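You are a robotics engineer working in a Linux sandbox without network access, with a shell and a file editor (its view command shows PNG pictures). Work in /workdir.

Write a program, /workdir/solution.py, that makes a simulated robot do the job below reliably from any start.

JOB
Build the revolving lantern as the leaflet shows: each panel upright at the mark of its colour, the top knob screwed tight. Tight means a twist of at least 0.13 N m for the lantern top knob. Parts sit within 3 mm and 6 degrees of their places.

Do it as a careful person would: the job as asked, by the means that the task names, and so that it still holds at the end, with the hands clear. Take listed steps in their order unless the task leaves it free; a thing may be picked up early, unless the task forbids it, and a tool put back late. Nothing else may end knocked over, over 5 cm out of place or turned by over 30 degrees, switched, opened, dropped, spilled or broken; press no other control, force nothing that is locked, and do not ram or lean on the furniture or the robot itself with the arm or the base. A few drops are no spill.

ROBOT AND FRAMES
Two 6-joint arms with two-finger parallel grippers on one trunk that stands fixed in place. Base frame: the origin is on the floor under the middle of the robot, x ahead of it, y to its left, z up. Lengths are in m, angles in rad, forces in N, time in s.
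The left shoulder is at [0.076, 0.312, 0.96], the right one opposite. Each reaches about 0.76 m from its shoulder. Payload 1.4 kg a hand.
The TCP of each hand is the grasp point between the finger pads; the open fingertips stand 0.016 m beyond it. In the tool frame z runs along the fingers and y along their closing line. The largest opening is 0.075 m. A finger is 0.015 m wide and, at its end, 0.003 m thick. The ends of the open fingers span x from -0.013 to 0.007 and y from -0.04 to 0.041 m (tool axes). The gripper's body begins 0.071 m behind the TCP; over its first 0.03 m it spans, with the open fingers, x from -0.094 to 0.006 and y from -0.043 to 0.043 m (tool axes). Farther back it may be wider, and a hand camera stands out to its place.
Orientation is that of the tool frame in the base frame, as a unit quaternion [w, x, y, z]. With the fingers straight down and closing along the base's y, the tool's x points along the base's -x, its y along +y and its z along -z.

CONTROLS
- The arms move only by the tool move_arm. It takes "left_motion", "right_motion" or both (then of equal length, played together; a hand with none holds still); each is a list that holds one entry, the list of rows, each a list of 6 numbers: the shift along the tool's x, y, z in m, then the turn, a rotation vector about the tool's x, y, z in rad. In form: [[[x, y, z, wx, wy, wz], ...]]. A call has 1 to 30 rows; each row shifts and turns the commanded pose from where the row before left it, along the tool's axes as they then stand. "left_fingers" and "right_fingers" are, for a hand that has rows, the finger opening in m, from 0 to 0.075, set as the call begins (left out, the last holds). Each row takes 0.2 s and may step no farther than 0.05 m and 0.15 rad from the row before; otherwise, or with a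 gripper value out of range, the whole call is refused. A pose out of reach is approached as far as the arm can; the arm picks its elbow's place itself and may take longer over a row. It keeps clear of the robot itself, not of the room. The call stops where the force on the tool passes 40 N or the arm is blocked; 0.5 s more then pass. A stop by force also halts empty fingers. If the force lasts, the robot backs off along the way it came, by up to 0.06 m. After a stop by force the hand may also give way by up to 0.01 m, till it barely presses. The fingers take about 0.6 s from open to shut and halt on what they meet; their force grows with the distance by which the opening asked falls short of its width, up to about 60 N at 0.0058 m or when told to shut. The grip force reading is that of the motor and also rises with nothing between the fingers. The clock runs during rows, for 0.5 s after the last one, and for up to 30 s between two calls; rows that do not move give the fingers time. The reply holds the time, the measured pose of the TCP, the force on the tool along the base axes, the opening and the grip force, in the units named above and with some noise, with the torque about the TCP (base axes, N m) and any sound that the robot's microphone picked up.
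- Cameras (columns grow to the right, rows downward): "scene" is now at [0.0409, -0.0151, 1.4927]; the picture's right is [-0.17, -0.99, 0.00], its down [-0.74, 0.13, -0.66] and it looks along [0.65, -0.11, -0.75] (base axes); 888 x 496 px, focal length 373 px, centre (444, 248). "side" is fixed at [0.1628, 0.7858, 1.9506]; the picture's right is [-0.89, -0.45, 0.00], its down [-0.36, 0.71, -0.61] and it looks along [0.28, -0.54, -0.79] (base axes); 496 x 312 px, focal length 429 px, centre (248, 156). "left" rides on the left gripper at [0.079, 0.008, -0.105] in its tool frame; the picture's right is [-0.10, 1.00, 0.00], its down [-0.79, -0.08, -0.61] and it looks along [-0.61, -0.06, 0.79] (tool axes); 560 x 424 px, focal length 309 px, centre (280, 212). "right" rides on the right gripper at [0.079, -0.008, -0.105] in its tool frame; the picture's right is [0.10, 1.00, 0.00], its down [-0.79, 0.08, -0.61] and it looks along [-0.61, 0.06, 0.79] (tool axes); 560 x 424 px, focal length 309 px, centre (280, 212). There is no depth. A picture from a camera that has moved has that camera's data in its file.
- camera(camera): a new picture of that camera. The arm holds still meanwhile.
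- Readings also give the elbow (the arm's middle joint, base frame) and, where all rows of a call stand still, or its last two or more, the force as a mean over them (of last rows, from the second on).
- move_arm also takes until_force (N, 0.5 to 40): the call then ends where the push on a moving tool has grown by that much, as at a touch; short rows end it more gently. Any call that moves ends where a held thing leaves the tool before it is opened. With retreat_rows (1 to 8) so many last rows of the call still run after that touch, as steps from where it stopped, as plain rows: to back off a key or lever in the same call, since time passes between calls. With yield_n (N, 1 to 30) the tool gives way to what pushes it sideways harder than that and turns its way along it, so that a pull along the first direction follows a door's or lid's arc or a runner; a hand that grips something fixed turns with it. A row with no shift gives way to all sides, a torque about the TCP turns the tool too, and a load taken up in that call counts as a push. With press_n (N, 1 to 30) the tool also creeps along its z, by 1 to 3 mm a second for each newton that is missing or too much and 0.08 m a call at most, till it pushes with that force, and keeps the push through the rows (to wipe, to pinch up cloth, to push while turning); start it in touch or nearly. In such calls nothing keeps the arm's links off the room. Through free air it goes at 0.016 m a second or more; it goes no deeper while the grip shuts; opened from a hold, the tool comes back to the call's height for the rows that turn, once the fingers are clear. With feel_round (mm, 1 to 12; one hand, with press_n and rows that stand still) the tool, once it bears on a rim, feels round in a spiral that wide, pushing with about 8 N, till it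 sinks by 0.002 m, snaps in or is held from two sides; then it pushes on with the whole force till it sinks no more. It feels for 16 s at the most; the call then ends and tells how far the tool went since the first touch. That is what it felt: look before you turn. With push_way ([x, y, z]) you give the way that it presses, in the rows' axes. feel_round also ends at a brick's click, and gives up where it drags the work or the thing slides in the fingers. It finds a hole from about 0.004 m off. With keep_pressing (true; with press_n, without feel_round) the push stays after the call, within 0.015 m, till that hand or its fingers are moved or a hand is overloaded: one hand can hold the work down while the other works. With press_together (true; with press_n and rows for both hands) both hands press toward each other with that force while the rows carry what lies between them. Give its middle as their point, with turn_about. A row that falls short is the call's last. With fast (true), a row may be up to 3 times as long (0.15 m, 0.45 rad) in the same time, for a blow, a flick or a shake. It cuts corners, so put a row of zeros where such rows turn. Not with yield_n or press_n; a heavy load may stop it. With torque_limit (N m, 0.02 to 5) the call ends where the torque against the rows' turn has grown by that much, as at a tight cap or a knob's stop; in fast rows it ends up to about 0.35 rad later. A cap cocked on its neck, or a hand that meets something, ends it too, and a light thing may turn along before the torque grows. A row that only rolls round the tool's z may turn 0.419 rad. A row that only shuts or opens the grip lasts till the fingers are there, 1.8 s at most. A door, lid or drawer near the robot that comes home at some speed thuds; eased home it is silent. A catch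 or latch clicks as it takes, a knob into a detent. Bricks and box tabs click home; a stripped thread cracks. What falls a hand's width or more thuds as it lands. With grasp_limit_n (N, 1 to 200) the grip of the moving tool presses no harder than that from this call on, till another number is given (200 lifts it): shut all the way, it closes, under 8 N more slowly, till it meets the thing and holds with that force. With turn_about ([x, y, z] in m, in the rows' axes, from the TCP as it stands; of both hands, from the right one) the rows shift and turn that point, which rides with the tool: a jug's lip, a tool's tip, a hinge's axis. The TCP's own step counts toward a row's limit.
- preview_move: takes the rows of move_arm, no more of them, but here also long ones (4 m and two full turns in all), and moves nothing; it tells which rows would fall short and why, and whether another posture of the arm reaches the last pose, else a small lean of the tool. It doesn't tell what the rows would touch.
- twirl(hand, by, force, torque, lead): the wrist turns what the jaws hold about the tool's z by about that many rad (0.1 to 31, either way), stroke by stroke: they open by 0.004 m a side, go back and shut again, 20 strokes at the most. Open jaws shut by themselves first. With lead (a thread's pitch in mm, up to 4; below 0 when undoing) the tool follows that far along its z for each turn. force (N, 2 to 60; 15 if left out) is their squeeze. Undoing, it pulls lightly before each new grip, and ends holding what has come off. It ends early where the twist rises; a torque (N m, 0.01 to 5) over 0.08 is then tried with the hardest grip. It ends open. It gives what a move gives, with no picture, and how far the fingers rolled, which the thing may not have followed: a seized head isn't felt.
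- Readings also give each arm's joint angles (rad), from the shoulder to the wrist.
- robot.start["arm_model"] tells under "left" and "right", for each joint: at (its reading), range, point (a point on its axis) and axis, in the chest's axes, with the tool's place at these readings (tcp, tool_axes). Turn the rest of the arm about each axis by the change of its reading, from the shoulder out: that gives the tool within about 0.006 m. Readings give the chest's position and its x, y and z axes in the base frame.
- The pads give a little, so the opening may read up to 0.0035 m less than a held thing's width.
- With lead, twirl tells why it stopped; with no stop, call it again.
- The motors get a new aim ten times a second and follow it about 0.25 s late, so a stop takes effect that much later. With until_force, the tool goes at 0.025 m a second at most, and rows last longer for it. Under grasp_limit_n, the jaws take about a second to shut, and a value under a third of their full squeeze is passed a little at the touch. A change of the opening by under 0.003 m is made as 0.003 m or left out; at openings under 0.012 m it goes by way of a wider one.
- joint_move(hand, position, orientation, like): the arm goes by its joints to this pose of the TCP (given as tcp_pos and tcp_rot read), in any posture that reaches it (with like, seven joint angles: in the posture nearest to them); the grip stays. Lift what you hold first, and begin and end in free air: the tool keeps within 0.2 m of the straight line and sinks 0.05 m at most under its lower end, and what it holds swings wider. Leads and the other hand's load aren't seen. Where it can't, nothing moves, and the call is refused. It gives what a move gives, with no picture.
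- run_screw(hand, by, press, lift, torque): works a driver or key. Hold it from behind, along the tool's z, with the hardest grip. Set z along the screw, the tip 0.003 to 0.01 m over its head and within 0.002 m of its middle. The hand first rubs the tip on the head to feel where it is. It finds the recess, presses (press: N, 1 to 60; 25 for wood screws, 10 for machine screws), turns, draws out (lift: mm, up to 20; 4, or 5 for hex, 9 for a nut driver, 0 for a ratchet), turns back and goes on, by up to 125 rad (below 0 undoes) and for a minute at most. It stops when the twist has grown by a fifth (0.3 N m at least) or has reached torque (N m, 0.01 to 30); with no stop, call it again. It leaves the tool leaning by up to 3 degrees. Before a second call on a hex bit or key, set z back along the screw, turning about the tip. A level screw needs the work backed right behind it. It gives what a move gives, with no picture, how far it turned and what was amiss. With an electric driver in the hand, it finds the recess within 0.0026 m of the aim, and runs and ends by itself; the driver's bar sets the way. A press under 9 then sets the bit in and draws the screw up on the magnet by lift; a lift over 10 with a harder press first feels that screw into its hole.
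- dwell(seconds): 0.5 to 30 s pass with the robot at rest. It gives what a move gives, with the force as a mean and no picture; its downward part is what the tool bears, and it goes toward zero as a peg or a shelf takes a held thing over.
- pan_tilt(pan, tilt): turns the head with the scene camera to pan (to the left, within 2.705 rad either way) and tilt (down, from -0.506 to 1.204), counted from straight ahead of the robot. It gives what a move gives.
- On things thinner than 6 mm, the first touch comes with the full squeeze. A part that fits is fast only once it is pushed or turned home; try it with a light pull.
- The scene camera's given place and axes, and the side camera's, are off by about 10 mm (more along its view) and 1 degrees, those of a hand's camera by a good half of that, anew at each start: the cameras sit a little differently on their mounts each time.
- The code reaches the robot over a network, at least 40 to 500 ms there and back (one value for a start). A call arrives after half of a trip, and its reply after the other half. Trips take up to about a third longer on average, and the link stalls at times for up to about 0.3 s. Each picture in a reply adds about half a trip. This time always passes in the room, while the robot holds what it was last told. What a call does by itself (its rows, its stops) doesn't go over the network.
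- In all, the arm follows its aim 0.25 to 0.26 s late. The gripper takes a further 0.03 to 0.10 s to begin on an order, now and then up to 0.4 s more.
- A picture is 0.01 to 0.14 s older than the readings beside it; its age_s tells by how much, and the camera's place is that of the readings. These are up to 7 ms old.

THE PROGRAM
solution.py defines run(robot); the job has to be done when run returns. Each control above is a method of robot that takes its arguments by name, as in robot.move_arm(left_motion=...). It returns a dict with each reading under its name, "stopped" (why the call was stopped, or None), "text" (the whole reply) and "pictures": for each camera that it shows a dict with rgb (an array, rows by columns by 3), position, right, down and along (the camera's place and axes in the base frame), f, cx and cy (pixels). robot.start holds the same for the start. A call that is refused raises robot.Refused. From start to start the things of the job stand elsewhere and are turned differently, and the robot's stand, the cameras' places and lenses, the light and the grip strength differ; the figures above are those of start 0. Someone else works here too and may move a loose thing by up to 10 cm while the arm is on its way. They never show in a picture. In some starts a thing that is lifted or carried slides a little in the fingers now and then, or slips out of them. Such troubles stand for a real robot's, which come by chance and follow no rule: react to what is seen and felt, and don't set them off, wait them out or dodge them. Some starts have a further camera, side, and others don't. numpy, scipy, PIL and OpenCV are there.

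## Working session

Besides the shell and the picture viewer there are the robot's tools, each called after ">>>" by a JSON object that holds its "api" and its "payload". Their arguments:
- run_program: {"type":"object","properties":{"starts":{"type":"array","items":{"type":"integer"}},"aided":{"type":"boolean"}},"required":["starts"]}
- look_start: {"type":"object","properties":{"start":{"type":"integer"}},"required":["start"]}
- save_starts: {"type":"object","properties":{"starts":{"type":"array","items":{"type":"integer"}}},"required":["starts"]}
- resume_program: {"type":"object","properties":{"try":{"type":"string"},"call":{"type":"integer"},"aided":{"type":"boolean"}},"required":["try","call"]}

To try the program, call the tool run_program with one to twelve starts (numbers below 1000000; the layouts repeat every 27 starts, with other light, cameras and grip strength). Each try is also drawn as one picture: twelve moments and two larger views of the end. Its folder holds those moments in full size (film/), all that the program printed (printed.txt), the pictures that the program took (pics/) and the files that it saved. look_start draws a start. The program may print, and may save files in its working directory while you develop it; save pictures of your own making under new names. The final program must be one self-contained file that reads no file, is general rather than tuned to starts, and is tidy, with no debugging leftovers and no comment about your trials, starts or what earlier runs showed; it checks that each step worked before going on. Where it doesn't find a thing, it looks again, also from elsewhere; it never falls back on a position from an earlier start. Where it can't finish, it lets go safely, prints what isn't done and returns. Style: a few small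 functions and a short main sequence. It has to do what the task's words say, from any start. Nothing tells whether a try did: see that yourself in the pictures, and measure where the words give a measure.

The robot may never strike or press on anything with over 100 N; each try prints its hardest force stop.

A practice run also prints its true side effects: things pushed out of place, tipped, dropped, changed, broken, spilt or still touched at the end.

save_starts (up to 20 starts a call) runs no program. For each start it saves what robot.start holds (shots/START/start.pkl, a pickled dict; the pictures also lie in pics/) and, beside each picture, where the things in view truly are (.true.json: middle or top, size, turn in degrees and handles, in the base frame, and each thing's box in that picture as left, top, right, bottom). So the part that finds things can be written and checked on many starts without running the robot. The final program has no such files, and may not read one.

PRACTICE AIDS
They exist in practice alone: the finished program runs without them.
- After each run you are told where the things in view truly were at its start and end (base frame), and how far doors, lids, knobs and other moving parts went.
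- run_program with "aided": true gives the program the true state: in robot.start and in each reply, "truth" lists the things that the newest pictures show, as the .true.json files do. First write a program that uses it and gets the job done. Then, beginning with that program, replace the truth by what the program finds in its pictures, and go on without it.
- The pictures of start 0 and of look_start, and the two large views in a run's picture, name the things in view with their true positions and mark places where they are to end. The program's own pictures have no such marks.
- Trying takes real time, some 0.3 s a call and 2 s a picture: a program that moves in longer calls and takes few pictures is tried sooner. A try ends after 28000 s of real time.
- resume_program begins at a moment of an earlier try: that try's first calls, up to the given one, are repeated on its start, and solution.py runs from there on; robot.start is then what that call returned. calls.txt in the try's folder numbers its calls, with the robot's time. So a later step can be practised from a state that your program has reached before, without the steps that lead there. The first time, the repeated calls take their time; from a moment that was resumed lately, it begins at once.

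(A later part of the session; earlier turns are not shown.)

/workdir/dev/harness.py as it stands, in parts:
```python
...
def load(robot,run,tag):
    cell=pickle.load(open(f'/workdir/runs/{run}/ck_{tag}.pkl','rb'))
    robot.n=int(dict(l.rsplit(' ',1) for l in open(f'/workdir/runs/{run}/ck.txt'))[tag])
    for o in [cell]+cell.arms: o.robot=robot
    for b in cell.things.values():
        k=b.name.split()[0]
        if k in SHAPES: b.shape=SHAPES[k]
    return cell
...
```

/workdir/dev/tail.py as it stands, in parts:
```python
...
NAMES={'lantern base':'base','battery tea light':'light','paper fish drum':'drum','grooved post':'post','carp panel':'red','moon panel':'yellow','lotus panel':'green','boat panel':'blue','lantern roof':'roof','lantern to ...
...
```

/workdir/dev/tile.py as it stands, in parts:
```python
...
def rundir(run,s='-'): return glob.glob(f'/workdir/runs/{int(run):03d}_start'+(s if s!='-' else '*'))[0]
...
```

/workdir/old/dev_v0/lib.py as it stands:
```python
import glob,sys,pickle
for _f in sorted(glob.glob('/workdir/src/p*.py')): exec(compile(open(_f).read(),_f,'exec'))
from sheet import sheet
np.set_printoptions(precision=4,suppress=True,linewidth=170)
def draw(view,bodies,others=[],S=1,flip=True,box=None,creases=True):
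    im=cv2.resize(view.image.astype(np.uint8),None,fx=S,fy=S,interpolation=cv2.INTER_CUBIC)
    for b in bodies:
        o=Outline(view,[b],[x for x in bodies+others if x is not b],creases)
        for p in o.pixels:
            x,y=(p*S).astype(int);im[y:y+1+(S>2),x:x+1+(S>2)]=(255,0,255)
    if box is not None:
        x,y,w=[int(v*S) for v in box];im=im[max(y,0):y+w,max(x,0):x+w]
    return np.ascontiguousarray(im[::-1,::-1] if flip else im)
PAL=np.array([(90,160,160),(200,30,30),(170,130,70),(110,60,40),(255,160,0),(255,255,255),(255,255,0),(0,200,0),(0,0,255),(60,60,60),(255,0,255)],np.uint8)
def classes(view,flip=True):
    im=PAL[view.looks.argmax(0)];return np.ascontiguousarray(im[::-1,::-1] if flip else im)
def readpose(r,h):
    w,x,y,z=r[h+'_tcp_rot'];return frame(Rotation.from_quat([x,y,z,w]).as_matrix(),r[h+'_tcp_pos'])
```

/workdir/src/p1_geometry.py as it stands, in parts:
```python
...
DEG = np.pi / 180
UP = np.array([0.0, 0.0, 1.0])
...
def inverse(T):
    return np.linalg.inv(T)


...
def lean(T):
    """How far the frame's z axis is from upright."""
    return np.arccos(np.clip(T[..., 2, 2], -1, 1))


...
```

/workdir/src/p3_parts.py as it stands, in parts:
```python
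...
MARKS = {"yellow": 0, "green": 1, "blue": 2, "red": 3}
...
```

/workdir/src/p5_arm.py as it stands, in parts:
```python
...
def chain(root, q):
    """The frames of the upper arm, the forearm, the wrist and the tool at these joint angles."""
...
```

```bash
cd /workdir; for s in 76 75; do echo "=== $s"; grep -v "^ worst" runs/034_start$s/log.txt | cut -c1-190 | awk -v s=$s '/== try_step post 4/{p=1} {if (s==75 || p || ($1!="sight" && $1!="poke" && $1!="down" && $1!~/^\[/)) print}' | head -130; done
```

```text
=== 76
== raise_arms  ok: call 3, view 0, 8 s, cpu 4
calibration [(array([ 0.4, -0.1,  0.1,  2.2, -1.3,  0.6]), array([11.,  4., -3.])), (array([-0.3,  0.7, -0.3, -2.2,  0.4, -1.5]), array([-11.,  -1.,   2.]))] [0.5504 0.085  0.74  ] -84.95175
  TRUE base [0.548, 0.084, 0.83] -85.0 0 [  0. 180.]
head [-5.3 -6.8  8.4  0.1  0.2 -0. ]
 inspect stand True 0.91 [-1.6 -0.7 -5.9  0.4  0.1 -0.6]
 inspect rack True 0.88 [ 4.4 -1.  -9.4 -0.1 -1.1  0.4]
 inspect roof True 0.98 [ 1.2  0.3 -2.4  0.2 -0.3 -0. ]
 inspect drum True 0.92 [-1.3 -0.8 -3.3 -0.5  0.   6.3]
 inspect light True 0.93 [-1.3 -1.3 -1.7 -0.2 -0.   2.8]
 inspect knob True 0.72 [ -9.9   7.6  12.8  92.6 -50.2  92.9]
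head [10.7 -4.2  5.9 -0.2 -0.7  0. ]
== survey  ok: call 46, view 18, 149 s, cpu 29
regrasp knob right 5 5 lean 90 [ 0.43 -0.47] False
 reach knob right tilt 5 change [-0.2 -2.4  0.2  0.1  0.3 -0.4] 0.75
  grip 0.0247
 inspect knob True 0.66 [ 1.3 -6.9  1.4 -3.   0.2  0.1]
regrasp knob right 35 35 lean 20 [ 0.42 -0.47] False
 reach knob right tilt 35 change [-0.2  2.6 -0.  -0.8  0.2 -1.1] 0.42
  grip 0.0241
 inspect knob True 0.61 [ -3.1   1.3  -3.9  19.9  12.7 113.9]
shift [ -44.6 -106.9    0.     0.     0.    -2. ] 0.01
 reach base left tilt 25 change [ 0.1  1.5 -0.2 -0.  -0.4 -0.1] 0.92
  grip 0.0055
 inspect base True 0.94 [ 1.1 -0.6 -0.2  0.1 -0.2  0.3]
 reach light left tilt 35 change [ 1.1  0.6 -0.9  0.4  0.8 -0.2] 0.93
  grip 0.0282
  TRUE base [0.431, 0.12, 0.83] -86.0 0 [  0. 180.]
  TRUE light [  1. -26.] -94.0 0 [18. 49.]
== try_step light ok: call 140, view 35, 366 s, cpu 56
 reach drum right tilt 50 change [ 1.5 -0.4  2.5 -1.  -0.1 -0.6] 0.7
  grip 0.0149
  TRUE base [0.431, 0.12, 0.83] -86.0 0 [  0. 180.]
  TRUE drum [0. 1.] 124.0 0 [ 62. 130.]
== try_step drum ok: call 197, view 52, 472 s, cpu 65
 reach post 1 left tilt 20 change [ 0.2  3.4  3.   0.1 -0.1 -0.6] 0.92
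  grip 0.0172
  TRUE base [0.431, 0.12, 0.83] -86.0 0 [  0. 180.]
== try_step post 1 ok: call 238, view 63, 556 s, cpu 72
 reach post 2 left tilt 10 change [ 1.2 -0.8  0.8 -0.2 -0.2  0.2] 0.91
  grip 0.0172
  TRUE base [0.431, 0.12, 0.83] -86.0 0 [  0. 180.]
== try_step post 2 ok: call 283, view 76, 646 s, cpu 83
 reach post 3 left tilt 10 change [ 0.2 -0.2  0.4 -0.3 -0.7 -0.3] 0.79
  grip 0.0173
  TRUE base [0.431, 0.12, 0.83] -86.0 0 [  0. 180.]
== try_step post 3 ok: call 319, view 87, 722 s, cpu 93
 reach post 4 left tilt 10 change [ 0.1 -0.9 -0.1  0.2 -2.5  1.1] 0.7
  grip 0.0172
  TRUE base [0.431, 0.12, 0.83] -86.0 0 [  0. 180.]
  TRUE post [ 56. -56.] 1.0 0 [ 10. 158.]
  TRUE post [-56. -55.] -91.0 0 [ 10. 158.]
  TRUE post [-55.  57.] -1.0 0 [ 10. 158.]
  TRUE post [57. 56.] 0.0 0 [ 10. 158.]
== try_step post 4 ok: call 352, view 96, 797 s, cpu 108
 [base 0.88/365 1] [stand 0.96/73 1] [rack 0.84/264 2] [roof 0.98/122 1] [knob 0.89/14 8]
shift [195.8  -5.4   0.1  -0.6  -0.2  -8.2] 0.01
 reach base left tilt 25 change [-0.1  1.4  1.8  0.7 -0.2 -0.1] 0.8
  grip 0.0055
 inspect base True 0.8 [ 1.8  1.6 -2.2  0.1  0.2  2. ]
 reach green right tilt 45 change [5.4 3.4 4.2 0.1 1.2 1.2] 0.76
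  grip 0.0034
  sight 0.83 0.89 slid [ 2.7 -0.2 -1.7 -0.   0.  -0.1] base [-3.5  1.3 -4.5] miss [ -0.5  -5.3 160.9   0.5   0.3   0.3] []
  sight 0.82 0.89 slid [-0.  -0.   0.3 -0.   0.3  0. ] base [ 0.3 -3.2  0.2] miss [ -0.2  -3.5 142.3  -0.2  -0.1  -0.1] []
  sight 0.82 0.9 slid [-0.7  0.1  0.7  0.  -0.1  0.1] base [ 0.9 -0.   0.1] miss [  0.5  -0.7 142.2  -0.5  -0.2   0.5] []
  poke 134 [  0.6  -0.4 139.5] 6 [ -0.7  -0.  127.9  -0.2  -0.   -0. ]
  sight 0.81 0.89 slid [ 0.7 -0.1 -1.  -0.1 -0.1 -0. ] base [-0.1 -0.4  0.1] miss [  0.2   0.8 126.3  -0.6  -0.1  -0.5] []
  poke 120 [  0.9   0.6 121.6] 3.5 [  0.3   0.1 114.5   0.1  -0.2   0. ]
  sight 0.8 0.92 slid [ 0.2 -0.  -0.3 -0.1 -0.1  0. ] base [ 1.7 -0.1 -0.2] miss [ 1.5  0.1 93.7 -0.2 -0.3 -0.1] []
  wiggled 86 [ 0.7 -2.  84.8 -0.5 -0.1  0.4]
  wiggled 44 [-0.  -0.3 43.3 -0.3 -0.1  0.4]
  down [ 0.7 -1.   2.7 -0.4 -0.1  0.4]
  sight 0.76 0.84 slid [0.2 0.8 2.1 1.9 0.4 0.5] base [-0.4 -0.3 -0.4] miss [-0.1 -0.  -1.3  1.9  0.4 -0.5] []
  TRUE base [0.434, -0.07, 0.83] -93.0 0 [  0. 180.]
  TRUE green [ 0. 56.] 0.0 0 [ 24. 143.]
== try_step green ok: call 438, view 113, 976 s, cpu 132
 [base 0.86/316 4] [stand 0.96/73 1] [rack 0.64/221 3] [roof 0.99/122 1] [knob 0.89/14 8]
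 reach yellow right tilt 25 change [-0.3 10.1  3.   5.5 -0.2 -2.8] 0.83
  grip 0.0032
  sight 0.68 0.53 slid [-0.7 -0.   2.7  0.2  0.3 -0.1] base [ 4.1  2.9 -4.8] miss [-14.5   7.4 146.9   0.4   2.8   0.1] [3.9]
Trying again: a post leans.
 [base 0.76/348 6] [stand 0.96/73 1] [rack 0.07/163 1] [roof 0.99/122 1] [knob 0.87/14 8]
 inspect rack False 0.1 [0. 0. 0. 0. 0. 0.]
 inspect rack False 0.0 [0. 0. 0. 0. 0. 0.]
 inspect rack False 0.0 [0. 0. 0. 0. 0. 0.]
Trying again: the rack is nowhere to be seen.
 [base 0.78/348 6] [stand 0.96/73 1] [rack 0.01/164 1] [roof 0.98/122 1] [knob 0.91/14 8]
 inspect rack False 0.01 [0. 0. 0. 0. 0. 0.]
 inspect rack False 0.01 [0. 0. 0. 0. 0. 0.]
 inspect rack False 0.04 [0. 0. 0. 0. 0. 0.]
 inspect rack False 0.16 [-0. -0.  0.  0.  0.  0.]
 inspect rack False 0.13 [-0. -0.  0.  0.  0.  0.]
 inspect rack False 0.16 [-0. -0.  0.  0.  0.  0.]
Trying again: the rack is nowhere to be seen.
 [base 0.79/348 6] [stand 0.96/73 1] [rack 0.16/179 6] [roof 0.99/122 1] [knob 0.91/14 8]
 inspect rack False 0.16 [-0. -0.  0.  0.  0.  0.]
 inspect rack False 0.17 [-0. -0.  0.  0.  0.  0.]
 inspect rack False 0.24 [-0. -0.  0.  0.  0.  0.]
Trying again: the rack is nowhere to be seen.
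 [base 0.79/348 6] [stand 0.96/73 1] [rack 0.16/179 10] [roof 0.98/122 1] [knob 0.90/14 8]
 inspect rack False 0.08 [-0. -0.  0.  0.  0.  0.]
 inspect rack False 0.14 [-0. -0.  0.  0.  0.  0.]
 inspect rack False 0.15 [-0. -0.  0.  0.  0.  0.]
Trying again: the rack is nowhere to be seen.
 [base 0.79/348 6] [stand 0.96/73 1] [rack 0.16/178 9] [roof 0.98/122 1] [knob 0.89/14 8]
 inspect rack False 0.05 [-0. -0.  0.  0.  0.  0.]
 inspect rack False 0.09 [-0. -0.  0.  0.  0.  0.]
 inspect rack False 0.14 [-0. -0.  0.  0.  0.  0.]
Trying again: the rack is nowhere to be seen.
 [base 0.78/348 6] [stand 0.97/73 1] [rack 0.16/179 8] [roof 0.98/122 1] [knob 0.88/14 8]
 inspect rack False 0.13 [-0. -0.  0.  0.  0.  0.]
 inspect rack False 0.13 [-0. -0.  0.  0.  0.  0.]
 inspect rack False 0.04 [-0. -0.  0.  0.  0.  0.]
Trying again: the rack is nowhere to be seen.
 [base 0.78/348 6] [stand 0.96/73 1] [rack 0.16/178 10] [roof 0.98/122 1] [knob 0.90/14 8]
 inspect rack False 0.15 [-0. -0.  0.  0.  0.  0.]
 inspect rack False 0.15 [-0. -0.  0.  0.  0.  0.]
 inspect rack False 0.11 [-0. -0.  0.  0.  0.  0.]
Trying again: the rack is nowhere to be seen.
  TRUE base [0.433, -0.07, 0.83] -93.0 0 [  0. 180.]
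== try_step yellow FAILED: call 585, view 149, 1492 s, cpu 204
 inspect yellow False 0.03 [-0. -0.  0.  0. -0.  0.]
 inspect yellow False 0.08 [-0. -0.  0.  0. -0.  0.]
 inspect yellow False 0.13 [-0. -0.  0.  0. -0.  0.]
Trying again: the yellow is nowhere to be seen.
== stand_clear  ok: call 617, view 152, 1590 s, cpu 207
Not done: fitting yellow, fitting blue, fitting red, fitting roof, fitting knob, tightening the knob.
=== 75
== raise_arms  ok: call 3, view 0, 8 s, cpu 4
calibration [(array([ 0.3,  0.1,  0. , -3.6, -1.3, -4.3]), array([-15.,   6.,  -0.])), (array([-0.3,  0.4,  0.1,  0.3, -0.4,  0.2]), array([2., 1., 1.]))] [ 0.5007 -0.0466  0.74  ] -5.289109
  TRUE base [0.498, -0.046, 0.83] -5.0 0 [  0. 180.]
head [ 1.5  1.1 -3.3  0.  -0.4 -0.4]
 inspect stand True 0.94 [-3.1  1.5 -6.5  0.9 -0.  -0.3]
 inspect rack True 0.99 [-0.8 -2.2 -6.1 -0.4  0.3  0.7]
 inspect roof True 0.99 [ 2.2 -1.6 -0.6  0.2 -0.  -0.2]
 inspect drum True 0.94 [ 0.2 -0.8 -3.1 -0.4 -0.1 -3.7]
 inspect light True 0.98 [-0.9  0.  -1.9 -0.1  0.  -5.6]
 inspect knob True 0.92 [-1.3  1.8 -3.4 -4.   0.   0. ]
head [ 7.3  2.   2.3  0.2 -0.4 -0.2]
== survey  ok: call 48, view 18, 146 s, cpu 31
 [base 0.87/201 2] [stand 0.84/212 2] [rack 0.82/273 1] [roof 0.97/104 2] [drum 0.90/39 1] [light 0.70/14 2] [knob 0.78/14 4]
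regrasp knob right 40 40 lean 90 [ 0.43 -0.51] True
 reach knob right tilt 40 change [-1.   4.1  5.3 -0.3 -0.  -0.1] 0.78
  grip 0.0343
['right hand out of reach, approached as far as the arm can: row 2 (row 2: the arm is stretched; short by 0.008 m and 0.0 rad)']
Trying again: the right arm stopped: out of reach.
 [base 0.86/201 2] [stand 0.82/212 2] [rack 0.82/274 1] [roof 0.98/104 2] [drum 0.89/39 1] [light 0.69/14 2]
Trying again: the light is out of reach.
 [base 0.87/201 2] [stand 0.84/212 2] [rack 0.82/274 1] [roof 0.97/104 2] [drum 0.90/39 1] [light 0.72/14 2]
Trying again: the light is out of reach.
 [base 0.87/201 2] [stand 0.83/212 2] [rack 0.82/274 1] [roof 0.98/104 2] [drum 0.90/39 1] [light 0.71/14 2]
Trying again: the light is out of reach.
 [base 0.87/201 2] [stand 0.83/212 2] [rack 0.82/274 1] [roof 0.98/104 2] [drum 0.89/39 1] [light 0.71/14 2]
Trying again: the light is out of reach.
 [base 0.87/201 2] [stand 0.84/212 2] [rack 0.83/274 1] [roof 0.97/104 2] [drum 0.89/39 1] [light 0.72/14 2]
Trying again: the light is out of reach.
 [base 0.87/201 2] [stand 0.83/212 2] [rack 0.82/274 1] [roof 0.98/104 2] [drum 0.90/39 1] [light 0.68/14 2]
Trying again: the light is out of reach.
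 [base 0.87/201 2] [stand 0.83/212 2] [rack 0.83/273 1] [roof 0.98/104 2] [drum 0.90/39 1] [light 0.70/14 2]
Trying again: the light is out of reach.
  TRUE base [0.498, -0.046, 0.83] -5.0 0 [  0. 180.]
== try_step light FAILED: call 65, view 27, 171 s, cpu 39
Trying again: there is no place to put the knob.
Trying again: there is no place to put the knob.
Trying again: there is no place to put the knob.
Trying again: there is no place to put the knob.
== stand_clear  FAILED: call 65, view 27, 171 s, cpu 39
Not done: fitting light, fitting drum, fitting post 1, fitting post 2, fitting post 3, fitting post 4, fitting green, fitting yellow, fitting blue, fitting red, fitting roof, fitting knob, t
```

View /workdir/runs/034_start76/film.png

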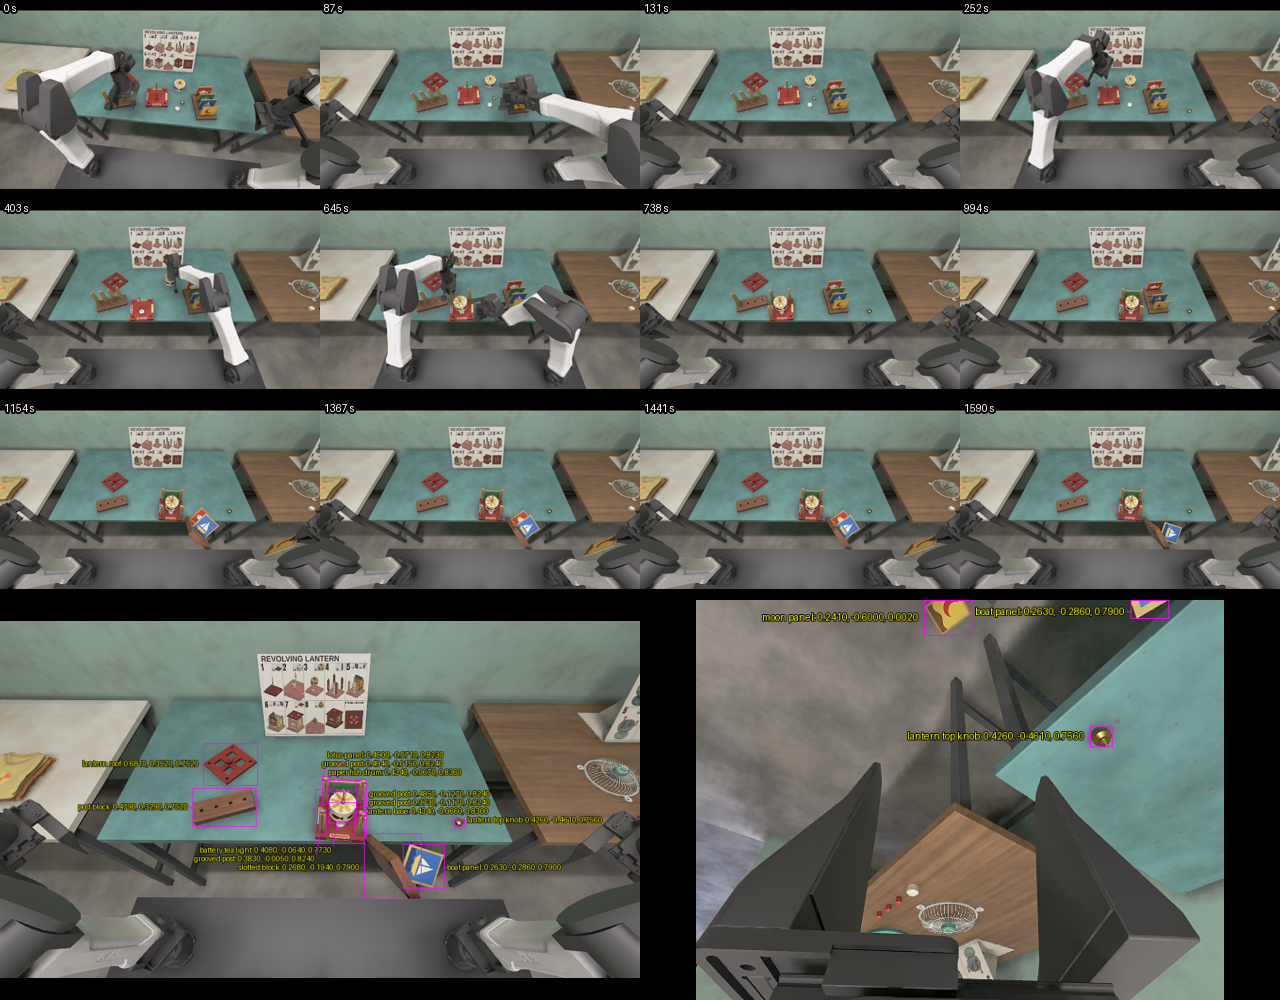

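```bash
cd /workdir/dev; sed -n '97,122p' ../runs/034_start76/views.txt | tr '\n' ';'; python3 tile.py 34 76 100,114,115,116,117,118
```

```text
96 look over call 355;97 reach base call 357;98 inspect base call 375;99 reach green call 377;100 watch call 387;101 sight green call 390;102 sight green call 390;103 sight green call 394;104 sight green call 394;105 sight green call 397;106 sight green call 397;107 sight green call 408;108 sight green call 408;109 sight green call 419;110 sight green call 419;111 sight green call 438;112 sight green call 438;113 look over call 441;114 reach yellow call 443;115 watch call 451;116 sight yellow call 454;117 sight yellow call 454;118 look over call 460;119 inspect rack call 463;120 inspect rack call 466;121 inspect rack call 469;
```

View /tmp/a.jpg

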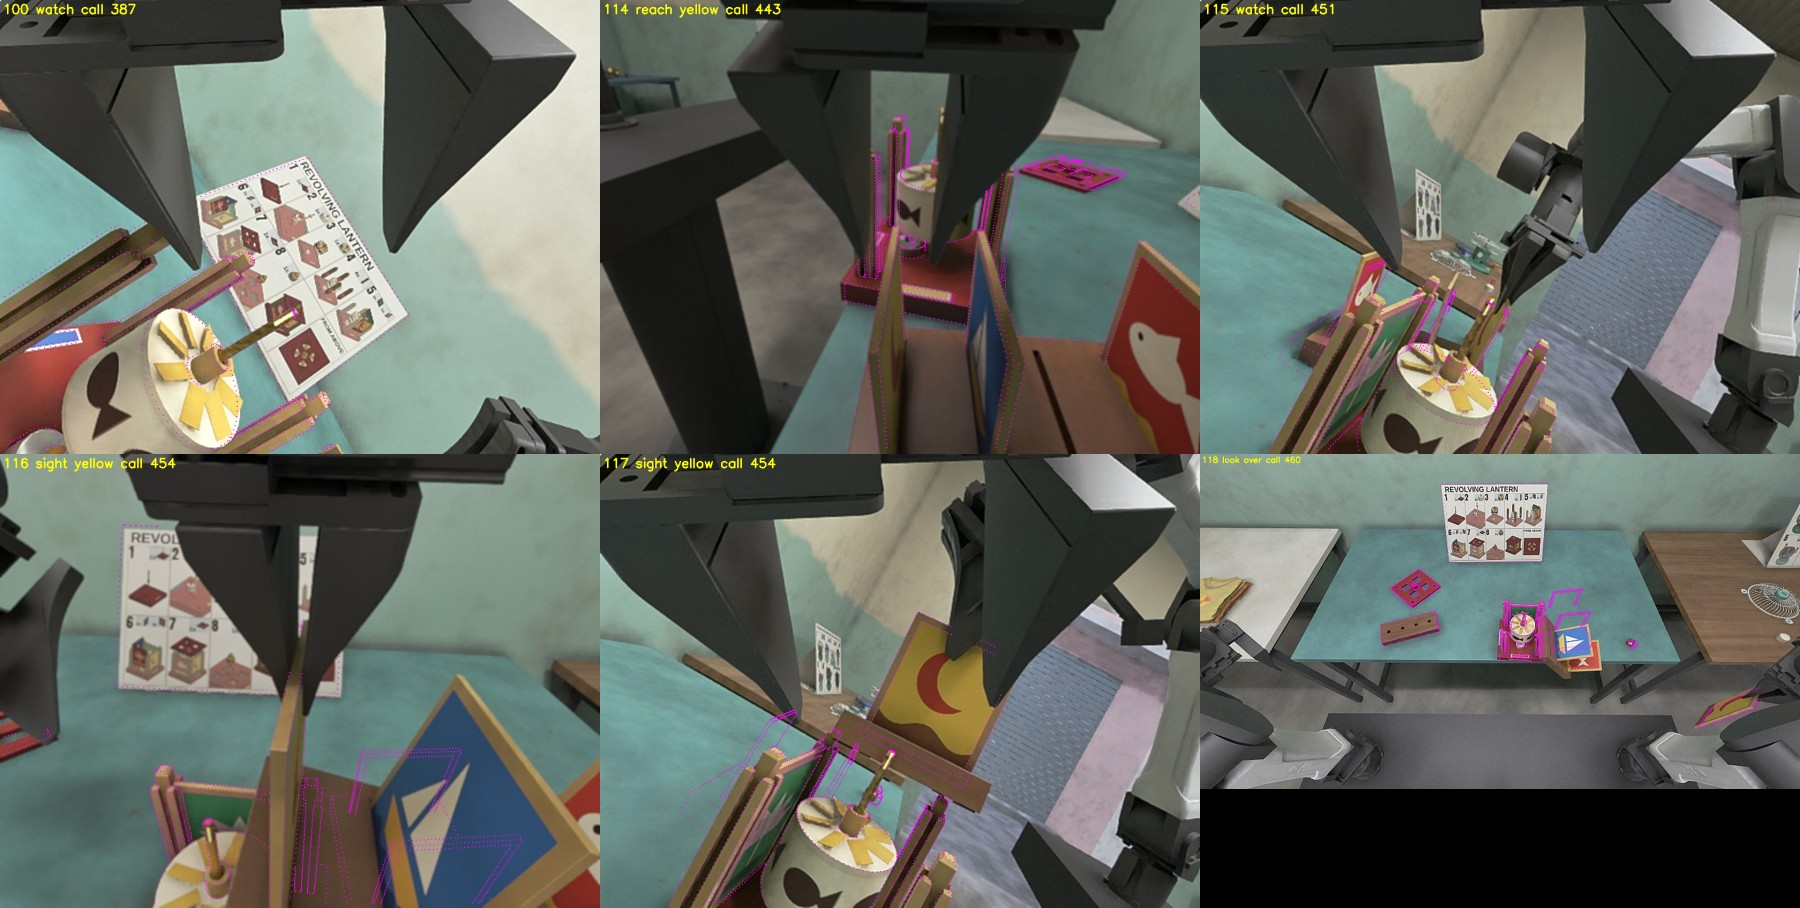

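```bash
cd /workdir/dev; cat > _a.py <<'E'
from tile import *
for run,s in [(34,'76'),(34,'63'),(34,'73'),(30,'32'),(30,'37'),(32,'45')]:
    d=rundir(run,s);print(run,s)
    for l in open(d+'/views.txt'):
        w=l.split()
        if w[1]=='reach' and w[2] in MARKS:
            k=pickle.load(open(f'{d}/v/{int(w[0]):03d}.pkl','rb'));B={n:T for n,T,p in k['bodies']};t={NAMES.get(x['name']):x for x in k['truth'] or []}
            R=B['rack'];ax=R[:3,1]
            k2=pickle.load(open(f'{d}/v/{int(w[0])+1:03d}.pkl','rb'));B2={n:T for n,T,p in k2['bodies']}
            i=int(np.argmin([a[1] for a in k2['arms']]));H=chain(k2.get('roots',[np.array([0.06,0.3,0.96]),np.array([0.06,-0.3,0.96])])[i],k2['arms'][i][0])[-1]
            print('  ',w[0],w[2],'slot y',round((inverse(R)@B[w[2]])[1,3]*1e3),'est lean',round(B[w[2]][:3,2]@ax/DEG,1),'rack lean',round(R[:3,2]@UP*0+lean(R)/DEG,1),'held lean',round(B2[w[2]][:3,2]@ax/DEG,1),'true',{n:t[n].get('tilt') for n in list(MARKS)+['rack'] if n in t})
d=rundir(34,'76')
for n in (96,98,99,100,113,114,115):
    k=pickle.load(open(f'{d}/v/{n:03d}.pkl','rb'));t={NAMES.get(x['name']):x for x in k['truth'] or []}
    print(n,{n:(t[n]['centre'],t[n]['yaw'],t[n].get('tilt')) for n in ('rack','yellow') if n in t})
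E
python3 _a.py
```

```text
34 76
   99 green slot y -26 est lean 1.9 rack lean 0.5 held lean 6.6 true {'yellow': 2, 'green': 2, 'blue': 2, 'red': 2, 'rack': 0}
   114 yellow slot y 75 est lean 3.1 rack lean 0.7 held lean 1.2 true {'yellow': 4, 'green': 0, 'blue': 3, 'red': 4, 'rack': 0}
34 63
   121 green slot y -27 est lean 3.1 rack lean 0.5 held lean 0.3 true {'yellow': 2, 'green': 4, 'blue': 4, 'red': 4, 'rack': 0}
   135 yellow slot y 75 est lean -2.8 rack lean 0.2 held lean -2.2 true {'yellow': 2, 'green': 0, 'blue': 4, 'red': 4, 'rack': 0}
   148 blue slot y 25 est lean -4.7 rack lean 0.2 held lean -1.4 true {'yellow': 0, 'green': 0, 'blue': 4, 'red': 4, 'rack': 0}
   161 red slot y -75 est lean -4.2 rack lean 0.3 held lean -1.6 true {'yellow': 0, 'green': 0, 'blue': 0, 'red': 4, 'rack': 0}
34 73
   91 green slot y -25 est lean 2.4 rack lean 0.7 held lean 1.1 true {'yellow': 2, 'green': 2, 'blue': 2, 'red': 2, 'rack': 0}
   106 yellow slot y 75 est lean -1.7 rack lean 0.4 held lean -0.5 true {'yellow': 2, 'green': 0, 'blue': 2, 'red': 2, 'rack': 0}
   121 blue slot y 25 est lean -1.7 rack lean 0.5 held lean -0.6 true {'yellow': 0, 'green': 0, 'blue': 2, 'red': 2, 'rack': 0}
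   134 red slot y -75 est lean -1.7 rack lean 0.4 held lean -0.9 true {'yellow': 0, 'green': 0, 'blue': 0, 'red': 2, 'rack': 0}
30 32
   91 green slot y -25 est lean 2.1 rack lean 0.3 held lean -2.8 true {'yellow': 2, 'green': 2, 'blue': 2, 'red': 2, 'rack': 0}
   104 yellow slot y 76 est lean -1.0 rack lean 0.2 held lean -0.6 true {'yellow': 4, 'green': 0, 'blue': 1, 'red': 4, 'rack': 0}
   117 blue slot y 25 est lean 1.1 rack lean 0.2 held lean -0.3 true {'yellow': 0, 'green': 0, 'blue': 1, 'red': 4, 'rack': 0}
   130 red slot y -76 est lean 4.5 rack lean 0.3 held lean 4.1 true {'yellow': 0, 'green': 0, 'blue': 0, 'red': 4, 'rack': 0}
30 37
   117 green slot y -25 est lean 1.9 rack lean 0.6 held lean 0.9 true {'yellow': 2, 'green': 2, 'blue': 2, 'red': 2, 'rack': 0}
   130 yellow slot y 75 est lean -1.9 rack lean 0.6 held lean -1.0 true {'yellow': 2, 'green': 1, 'blue': 2, 'red': 2, 'rack': 0}
   143 blue slot y 25 est lean -1.8 rack lean 0.5 held lean -0.9 true {'yellow': 0, 'green': 0, 'blue': 2, 'red': 2, 'rack': 0}
   161 red slot y -75 est lean -2.0 rack lean 0.5 held lean 2.9 true {'yellow': 0, 'green': 0, 'blue': 0, 'red': 2, 'rack': 0}
32 45
   94 green slot y -25 est lean 2.0 rack lean 0.8 held lean -1.9 true {'yellow': 2, 'green': 2, 'blue': 2, 'red': 2, 'rack': 0}
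   107 yellow slot y 76 est lean -3.0 rack lean 0.8 held lean -1.5 true {'yellow': 3, 'green': 0, 'blue': 3, 'red': 0, 'rack': 0}
96 {'yellow': ([0.435, -0.252, 0.805], -83.0, 2)}
98 {'rack': ([0.508, -0.242, 0.753], -83.0, 0), 'yellow': ([0.435, -0.252, 0.805], -83.0, 2)}
99 {'rack': ([0.508, -0.242, 0.753], -83.0, 0), 'yellow': ([0.435, -0.252, 0.805], -83.0, 2)}
100 {'rack': ([0.508, -0.243, 0.753], -83.0, 0), 'yellow': ([0.43, -0.253, 0.805], -83.0, 4)}
113 {'yellow': ([0.43, -0.253, 0.805], -83.0, 4)}
114 {'rack': ([0.508, -0.243, 0.753], -83.0, 0), 'yellow': ([0.43, -0.253, 0.805], -83.0, 4)}
115 {'rack': ([0.492, -0.244, 0.765], -83.0, 7), 'yellow': ([0.418, -0.254, 0.833], -83.0, 2)}
```

```bash
cd /workdir; for s in 63 73; do echo "=== $s"; grep -v "^ worst" runs/034_start$s/log.txt | cut -c1-150 | awk '/== try_step knob/{p=1} {if (p || $1=="==" || $1=="Trying" || $1=="regrasp" || $1=="shift"|| $1=="reach") print}' | grep -v "TRUE base" | head -150; done
```

```text
=== 63
== raise_arms  ok: call 3, view 0, 7 s, cpu 4
== survey  ok: call 50, view 18, 148 s, cpu 30
regrasp knob right 35 35 lean 90 [ 0.46 -0.51] True
 reach knob right tilt 35 change [ 0.6 -1.5 -1.2  0.7  0.   1. ] 0.91
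regrasp knob right 5 5 lean 90 [ 0.38 -0.26] False
 reach knob right tilt 5 change [-1.4  0.3  1.6 -0.1  0.3 -0.9] 0.78
regrasp knob right 0 1 lean 90 [ 0.38 -0.25] False
 reach knob right tilt 0 change [ 2.3 -1.5  1.8 -0.   0.1  2.2] 0.83
regrasp knob right 0 1 lean 90 [ 0.38 -0.26] False
 reach knob right tilt 0 change [ 0.5  1.4  2.  -0.   0.2  0.3] 0.8
shift [ -9.7 108.1   0.    0.    0.    4.6] 0.01
 reach base right tilt 20 change [ 0.4  0.7 -0.1 -0.1 -0.6 -0.1] 0.91
 reach light right tilt 5 change [-1.7  0.9  0.1  0.4 -0.  -3. ] 0.85
== try_step light ok: call 169, view 41, 355 s, cpu 55
regrasp knob right 0 1 lean 90 [ 0.5  -0.25] False
 reach knob right tilt 0 change [ 1.  -1.2  1.6  0.   0.2  0.2] 0.81
regrasp knob right 40 29 lean 20 [ 0.45 -0.51] False
 reach knob right tilt 40 change [11.1 -1.5 -9.4 -2.4 -0.  -2.9] 0.44
Trying again: the knob was not between the fingers.
regrasp knob right 45 45 lean 90 [ 0.52 -0.25] True
 reach knob right tilt 45 change [-2.4  1.3  2.1  1.3  0.   1.3] 0.47
regrasp knob right 5 5 lean 90 [ 0.5  -0.25] False
 reach knob right tilt 5 change [  0.4   2.    0.4   1.   -0.1 -11.2] 0.65
regrasp knob right 40 30 lean 20 [ 0.45 -0.51] False
 reach knob right tilt 40 change [ 0.2 -2.  -1.6 -4.2 -0.1 -5. ] 0.53
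regrasp knob right 5 5 lean 90 [ 0.38 -0.3 ] False
 reach knob right tilt 5 change [ 2.2 -3.1  1.7  0.   0.2  0. ] 0.81
 reach drum right tilt 50 change [-1.7  1.6  0.6 -1.6  0.1 -1.4] 0.79
== try_step drum ok: call 322, view 74, 643 s, cpu 85
regrasp knob right 0 1 lean 90 [ 0.5  -0.26] False
 reach knob right tilt 0 change [ 0.9  1.   2.1 -0.   0.2  1.2] 0.76
regrasp knob right 40 30 lean 20 [ 0.45 -0.51] False
 reach knob right tilt 40 change [-2.3 -1.1  2.4 -3.2 -0.1 -3.8] 0.41
 reach post 1 left tilt 15 change [-1.4  8.2  6.3  0.7 -0.9 -1. ] 0.9
== try_step post 1 ok: call 394, view 89, 775 s, cpu 99
 reach post 2 left tilt 25 change [ 0.5 -0.5  0.8 -0.4  0.1  0.1] 0.89
== try_step post 2 ok: call 427, view 98, 836 s, cpu 106
 reach post 3 left tilt 50 change [-1.   1.  -0.  -0.3  0.8  0.5] 0.88
== try_step post 3 ok: call 485, view 111, 937 s, cpu 117
 reach post 4 left tilt 25 change [ 7.3 -4.1 -2.4 -0.1 -3.8  2.1] 0.91
== try_step post 4 ok: call 522, view 120, 1006 s, cpu 130
 reach green right tilt 40 change [ 3.  -7.2  2.9 -0.8  2.1 -0.3] 0.89
== try_step green ok: call 572, view 133, 1096 s, cpu 144
 reach yellow right tilt 35 change [-0.1  0.8  1.6  0.4 -0.3 -0.3] 0.91
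== try_step yellow ok: call 628, view 147, 1190 s, cpu 159
 reach blue right tilt 30 change [ 0.8 -0.4 -1.2 -0.4 -0.1  0.1] 0.95
== try_step blue ok: call 679, view 160, 1273 s, cpu 170
 reach red right tilt 45 change [ 0.3  0.6 -2.  -0.6 -0.2  0.4] 0.89
== try_step red ok: call 732, view 173, 1363 s, cpu 183
 reach roof left tilt 40 change [ 1.7  0.8  4.1 -0.1  0.  -0.1] 0.92
== try_step roof ok: call 800, view 186, 1479 s, cpu 199
 reach knob right tilt 20 change [ 0.8  0.5 -0.4 -1.9 -0.2 -5.4] 0.7
== try_step knob ok: call 834, view 197, 1557 s, cpu 226
 [base 0.92/431 3] [stand 0.95/76 5] [rack 0.91/90 6]
 reach knob right tilt 0 change [-3.1  0.4  1.  -0.3 -0.2 -0.6] 0.89
  knob 0.83 175.1 [ 0.3848 -0.1036] 85.2
  TRUE knob [0. 0.] 1.0 0 [174. 207.]
  stroke 31 0.07 [ -0.4   0.3 184.8]
  knob 0.83 172.7 [ 0.3844 -0.1048] 85.0
  TRUE knob [0. 0.] -227.0 0 [173. 206.]
  knob 0.81 174.1 [ 0.3854 -0.1054] 84.8
  TRUE knob [0. 0.] -227.0 0 [173. 206.]
  stroke 31 0.03 [ -0.3  -0.1 187.7]
  knob 0.83 173.1 [ 0.3845 -0.1059] 84.8
  TRUE knob [0. 0.] -91.0 0 [173. 206.]
  knob 0.81 173.7 [ 0.3853 -0.1057] 84.8
  TRUE knob [0. 0.] -91.0 0 [173. 206.]
  stroke 31 0.08 [  1.8   1.  185.8]
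  knob 0.82 172.5 [ 0.3851 -0.1061] 84.6
  TRUE knob [0. 0.] 43.0 0 [172. 205.]
  knob 0.82 173.0 [ 0.3856 -0.1043] 84.9
  TRUE knob [0. 0.] 43.0 0 [172. 205.]
  stroke 31 0.1 [  1.2   0.8 184.6]
  knob 0.8 170.9 [ 0.3844 -0.1052] 84.8
  TRUE knob [0. 0.] -182.0 0 [171. 204.]
  knob 0.83 172.2 [ 0.3854 -0.1051] 84.7
  TRUE knob [0. 0.] -182.0 0 [171. 204.]
  stroke 31 0.06 [  1.9   0.8 187. ]
  knob 0.81 171.4 [ 0.3854 -0.1054] 84.7
  TRUE knob [0. 0.] -47.0 0 [171. 204.]
  knob 0.84 171.7 [ 0.3854 -0.1038] 85.0
  TRUE knob [0. 0.] -47.0 0 [171. 204.]
  stroke 31 0.03 [ -0.5  -0.5 187.1]
  knob 0.8 170.6 [ 0.3852 -0.1057] 84.6
  TRUE knob [0. 0.] 89.0 0 [170. 203.]
  knob 0.8 171.1 [ 0.3857 -0.1045] 84.7
  TRUE knob [0. 0.] 89.0 0 [170. 203.]
  stroke 31 0.03 [  1.    0.4 187.9]
  knob 0.83 170.1 [ 0.3848 -0.1054] 84.6
  TRUE knob [0. 0.] -135.0 0 [170. 203.]
  knob 0.83 170.3 [ 0.3853 -0.1049] 84.8
  TRUE knob [0. 0.] -135.0 0 [170. 203.]
  stroke 31 0.05 [ -0.1   0.1 187.8]
  knob 0.82 169.5 [ 0.3849 -0.1049] 84.7
  TRUE knob [0. 0.] 1.0 0 [169. 202.]
  knob 0.81 169.8 [ 0.3849 -0.1041] 84.9
  TRUE knob [0. 0.] 1.0 0 [169. 202.]
  stroke 31 0.1 [ -0.5  -0.6 186.5]
  knob 0.81 168.8 [ 0.3851 -0.1051] 84.7
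  TRUE knob [0. 0.] -225.0 0 [168. 201.]
  knob 0.81 169.3 [ 0.3849 -0.1041] 84.7
  TRUE knob [0. 0.] -225.0 0 [168. 201.]
['stopped in row 21 (right hand): the torque grew by the amount asked; the commanded pose is now the measured one']
  stroke 31 -0.02 [ -0.5  -0.3 187.2]
  knob 0.86 168.9 [ 0.3864 -0.1063] 84.5
  TRUE knob [0. 0.] -13.0 0 [168. 201.]
  knob 0.83 169.0 [ 0.3857 -0.1061] 84.4
  TRUE knob [0. 0.] -13.0 0 [168. 201.]
  twist 0.03 0.17 0.03
  twist 0.06 0.23 0.038
  twist 0.09 0.24 0.042
  twist 0.12 0.25 0.043
  twist 0.15 0.24 0.042
  twist 0.18 0.24 0.043
  twist 0.21 0.29 0.048
  twist 0.24 0.29 0.049
  twist 0.27 0.25 0.044
  twist 0.3 0.29 0.044
  twist 0.33 0.27 0.043
  twist 0.36 0.26 0.047
  twist 0.39 0.26 0.052
  twist 0.42 0.27 0.051
  twist 0.45 0.31 0.051
  twist 0.48 0.32 0.055
  twist 0.51 0.31 0.052
  twist 0.54 0.31 0.054
  twist 0.57 0.33 0.052
  twist 0.6 0.3 0.056
  knob 0.89 168.3 [ 0.3858 -0.105 ] 84.4
  TRUE knob [0. 0.] -32.0 0 [168. 201.]
  knob 0.81 169.1 [ 0.3853 -0.104 ] 84.7
  TRUE knob [0. 0.] -32.0 0 [168. 201.]
  twist 0.03 0.18 0.027
  twist 0.06 0.19 0.041
  twist 0.09 0.19 0.041
  twist 0.12 0.13 0.04
  twist 0.15 0.16 0.035
  twist 0.18 0.19 0.03
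  twist 0.21 0.15 0.038
  twist 0.24 0.26 0.038
  twist 0.27 0.24 0.038
  twist 0.3 0.28 0.05
  twist 0.33 0.3 0.051
  twist 0.36 0.22 0.042
  twist 0.39 0.23 0.044
  twist 0.42 0.26 0.043
  twist 0.45 0.32 0.051
  twist 0.48 0.27 0.049
  twist 0.51 0.27 0.05
  twist 0.54 0.32 0.055
=== 73
== raise_arms  ok: call 3, view 0, 7 s, cpu 4
== survey  ok: call 48, view 18, 126 s, cpu 30
regrasp knob right 40 30 lean 20 [ 0.36 -0.43] False
 reach knob right tilt 40 change [ 1.9 -0.8 -1.7  0.2  0.1  0.3] 0.51
shift [-138.4 -249.2    0.     0.     0.     6.1] 0.045
 reach base left tilt 25 change [ 0.1 -0.2  0.   0.2 -0.4  0. ] 0.94
 reach light left tilt 25 change [-2.   0.5 -1.9  1.  -0.  -2.3] 0.98
== try_step light ok: call 122, view 33, 276 s, cpu 54
 reach drum right tilt 35 change [-1.3 -1.   0.5  0.  -0.5 -0.9] 0.86
== try_step drum ok: call 171, view 48, 365 s, cpu 67
 reach post 1 left tilt 15 change [ 1.1  1.5  2.9  0.3 -0.1 -0.8] 0.94
== try_step post 1 ok: call 201, view 57, 411 s, cpu 73
 reach post 2 left tilt 5 change [ 0.8 -0.4  0.  -0.1 -1.3 -0.3] 0.84
== try_step post 2 ok: call 232, view 66, 462 s, cpu 81
 reach post 3 left tilt 15 change [-0.7 -0.2 -0.1  0.1  0.7  0.9] 0.92
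== try_step post 3 ok: call 267, view 77, 521 s, cpu 90
 reach post 4 left tilt 25 change [-1.2  3.1  0.9 -0.   0.4  0.1] 0.96
== try_step post 4 ok: call 318, view 90, 607 s, cpu 102
 reach green right tilt 40 change [ 5.3 -1.2  5.1  0.4 -0.1 -0.7] 0.88
== try_step green ok: call 380, view 105, 704 s, cpu 115
 reach yellow right tilt 35 change [-1.1 -0.7  0.6  0.   0.  -0. ] 0.91
== try_step yellow ok: call 442, view 120, 796 s, cpu 126
 reach blue right tilt 30 change [ 0.7  0.1 -0.1  0.  -0.1 -0.2] 0.99
== try_step blue ok: call 496, view 133, 886 s, cpu 142
 reach red right tilt 25 change [ 1.6  0.4 -0.3 -0.  -0.  -0.4] 0.99
== try_step red ok: call 550, view 148, 970 s, cpu 156
 reach roof left tilt 20 change [ 0.9  0.   1.6 -0.1 -0.   0. ] 0.98
== try_step roof ok: call 605, view 161, 1066 s, cpu 180
 reach knob right tilt 20 change [-1.2  0.7  1.1 -0.6 -0.3 -1.8] 0.75
== try_step knob ok: call 641, view 172, 1143 s, cpu 205
 [base 0.94/386 1] [stand 0.94/90 6] [rack 0.90/93 2]
 reach knob right tilt 0 change [-0.8  0.7  0.2 -0.4 -0.7 -0.1] 0.89
  knob 0.81 174.2 [ 0.3343 -0.0356] -5.2
  TRUE knob [0. 0.] 30.0 0 [174. 207.]
  stroke 31 0.13 [ -1.2   1.  184.4]
  knob 0.9 173.0 [ 0.3338 -0.0381] -5.1
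  TRUE knob [0. 0.] 168.0 0 [173. 206.]
  knob 0.86 172.9 [ 0.3337 -0.0345] -4.9
  TRUE knob [0. 0.] 168.0 0 [173. 206.]
  stroke 31 0.13 [ -0.8  -0.2 187.2]
  knob 0.9 172.8 [ 0.3326 -0.0369] -5.1
  TRUE knob [0. 0.] -53.0 0 [173. 206.]
  knob 0.81 172.4 [ 0.3343 -0.0361] -5.5
  TRUE knob [0. 0.] -53.0 0 [173. 206.]
  stroke 31 0.08 [ -0.9   0.6 187.4]
  knob 0.89 172.7 [ 0.3339 -0.0382] -5.3
  TRUE knob [0. 0.] 84.0 0 [172. 205.]
  knob 0.83 171.7 [ 0.3337 -0.0354] -5.0
  TRUE knob [0. 0.] 84.0 0 [172. 205.]
  stroke 31 0.13 [ -1.3   1.2 185.9]
  knob 0.9 171.0 [ 0.3343 -0.038 ] -5.3
  TRUE knob [0. 0.] -138.0 0 [171. 204.]
  knob 0.83 170.3 [ 0.3337 -0.0348] -5.1
  TRUE knob [0. 0.] -138.0 0 [171. 204.]
  stroke 31 0.1 [ -1.    0.5 186.3]
  knob 0.9 170.6 [ 0.3325 -0.0368] -5.2
  TRUE knob [0. 0.] -2.0 0 [171. 204.]
  knob 0.86 170.8 [ 0.3349 -0.0352] -5.3
  TRUE knob [0. 0.] -2.0 0 [171. 204.]
  stroke 31 0.04 [ -1.8   0.5 186.8]
  knob 0.88 170.1 [ 0.3341 -0.0374] -5.4
  TRUE knob [0. 0.] 135.0 0 [170. 203.]
  knob 0.87 169.7 [ 0.3339 -0.0345] -5.2
  TRUE knob [0. 0.] 135.0 0 [170. 203.]
  stroke 31 0.01 [ -0.6  -0.2 186. ]
  knob 0.89 169.2 [ 0.333 -0.037] -5.2
  TRUE knob [0. 0.] -89.0 0 [170. 203.]
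  knob 0.86 169.3 [ 0.3337 -0.0355] -5.3
  TRUE knob [0. 0.] -89.0 0 [170. 203.]
  stroke 31 0.07 [ -0.1  -0.9 186. ]
  knob 0.9 168.4 [ 0.3336 -0.0372] -5.4
  TRUE knob [0. 0.] 47.0 0 [169. 202.]
  knob 0.85 168.6 [ 0.3331 -0.0346] -5.2
  TRUE knob [0. 0.] 47.0 0 [169. 202.]
  stroke 31 0.22 [  1.2  -1.6 184.5]
  knob 0.95 169.0 [ 0.3325 -0.0361] -5.1
  TRUE knob [0. 0.] 185.0 0 [168. 201.]
  knob 0.81 168.9 [ 0.3336 -0.0341] -5.0
  TRUE knob [0. 0.] 185.0 0 [168. 201.]
['stopped in row 25 (right hand): the torque grew by the amount asked; the commanded pose is now the measured one']
  stroke 31 -0.01 [ -0.1  -1.6 185.9]
  knob 0.93 169.0 [ 0.3336 -0.0374] -5.2
  TRUE knob [0. 0.] 17.0 0 [168. 201.]
  knob 0.82 168.0 [ 0.334  -0.0347] -5.3
  TRUE knob [0. 0.] 17.0 0 [168. 201.]
  twist 0.03 0.18 0.031
  twist 0.06 0.2 0.037
  twist 0.09 0.23 0.045
  twist 0.12 0.24 0.049
  twist 0.15 0.24 0.047
  twist 0.18 0.3 0.053
  twist 0.21 0.31 0.044
  twist 0.24 0.34 0.057
  twist 0.27 0.28 0.055
  twist 0.3 0.27 0.057
  twist 0.33 0.32 0.054
  twist 0.36 0.33 0.058
  twist 0.39 0.33 0.06
  twist 0.42 0.36 0.066
  twist 0.45 0.37 0.063
  twist 0.48 0.39 0.057
  twist 0.51 0.35 0.059
  twist 0.54 0.54 0.072
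  knob 0.87 168.2 [ 0.3343 -0.0354] -5.5
  TRUE knob [0. 0.] -8.0 0 [168. 201.]
  TRUE knob [0. 0.] -8.0 0 [168. 201.]
== tighten knob ok: call 761, view 196, 1443 s, cpu 225
== stand_clear  ok: call 763, view 196, 1451 s, cpu 226
The lantern is built and its knob is tight.
```

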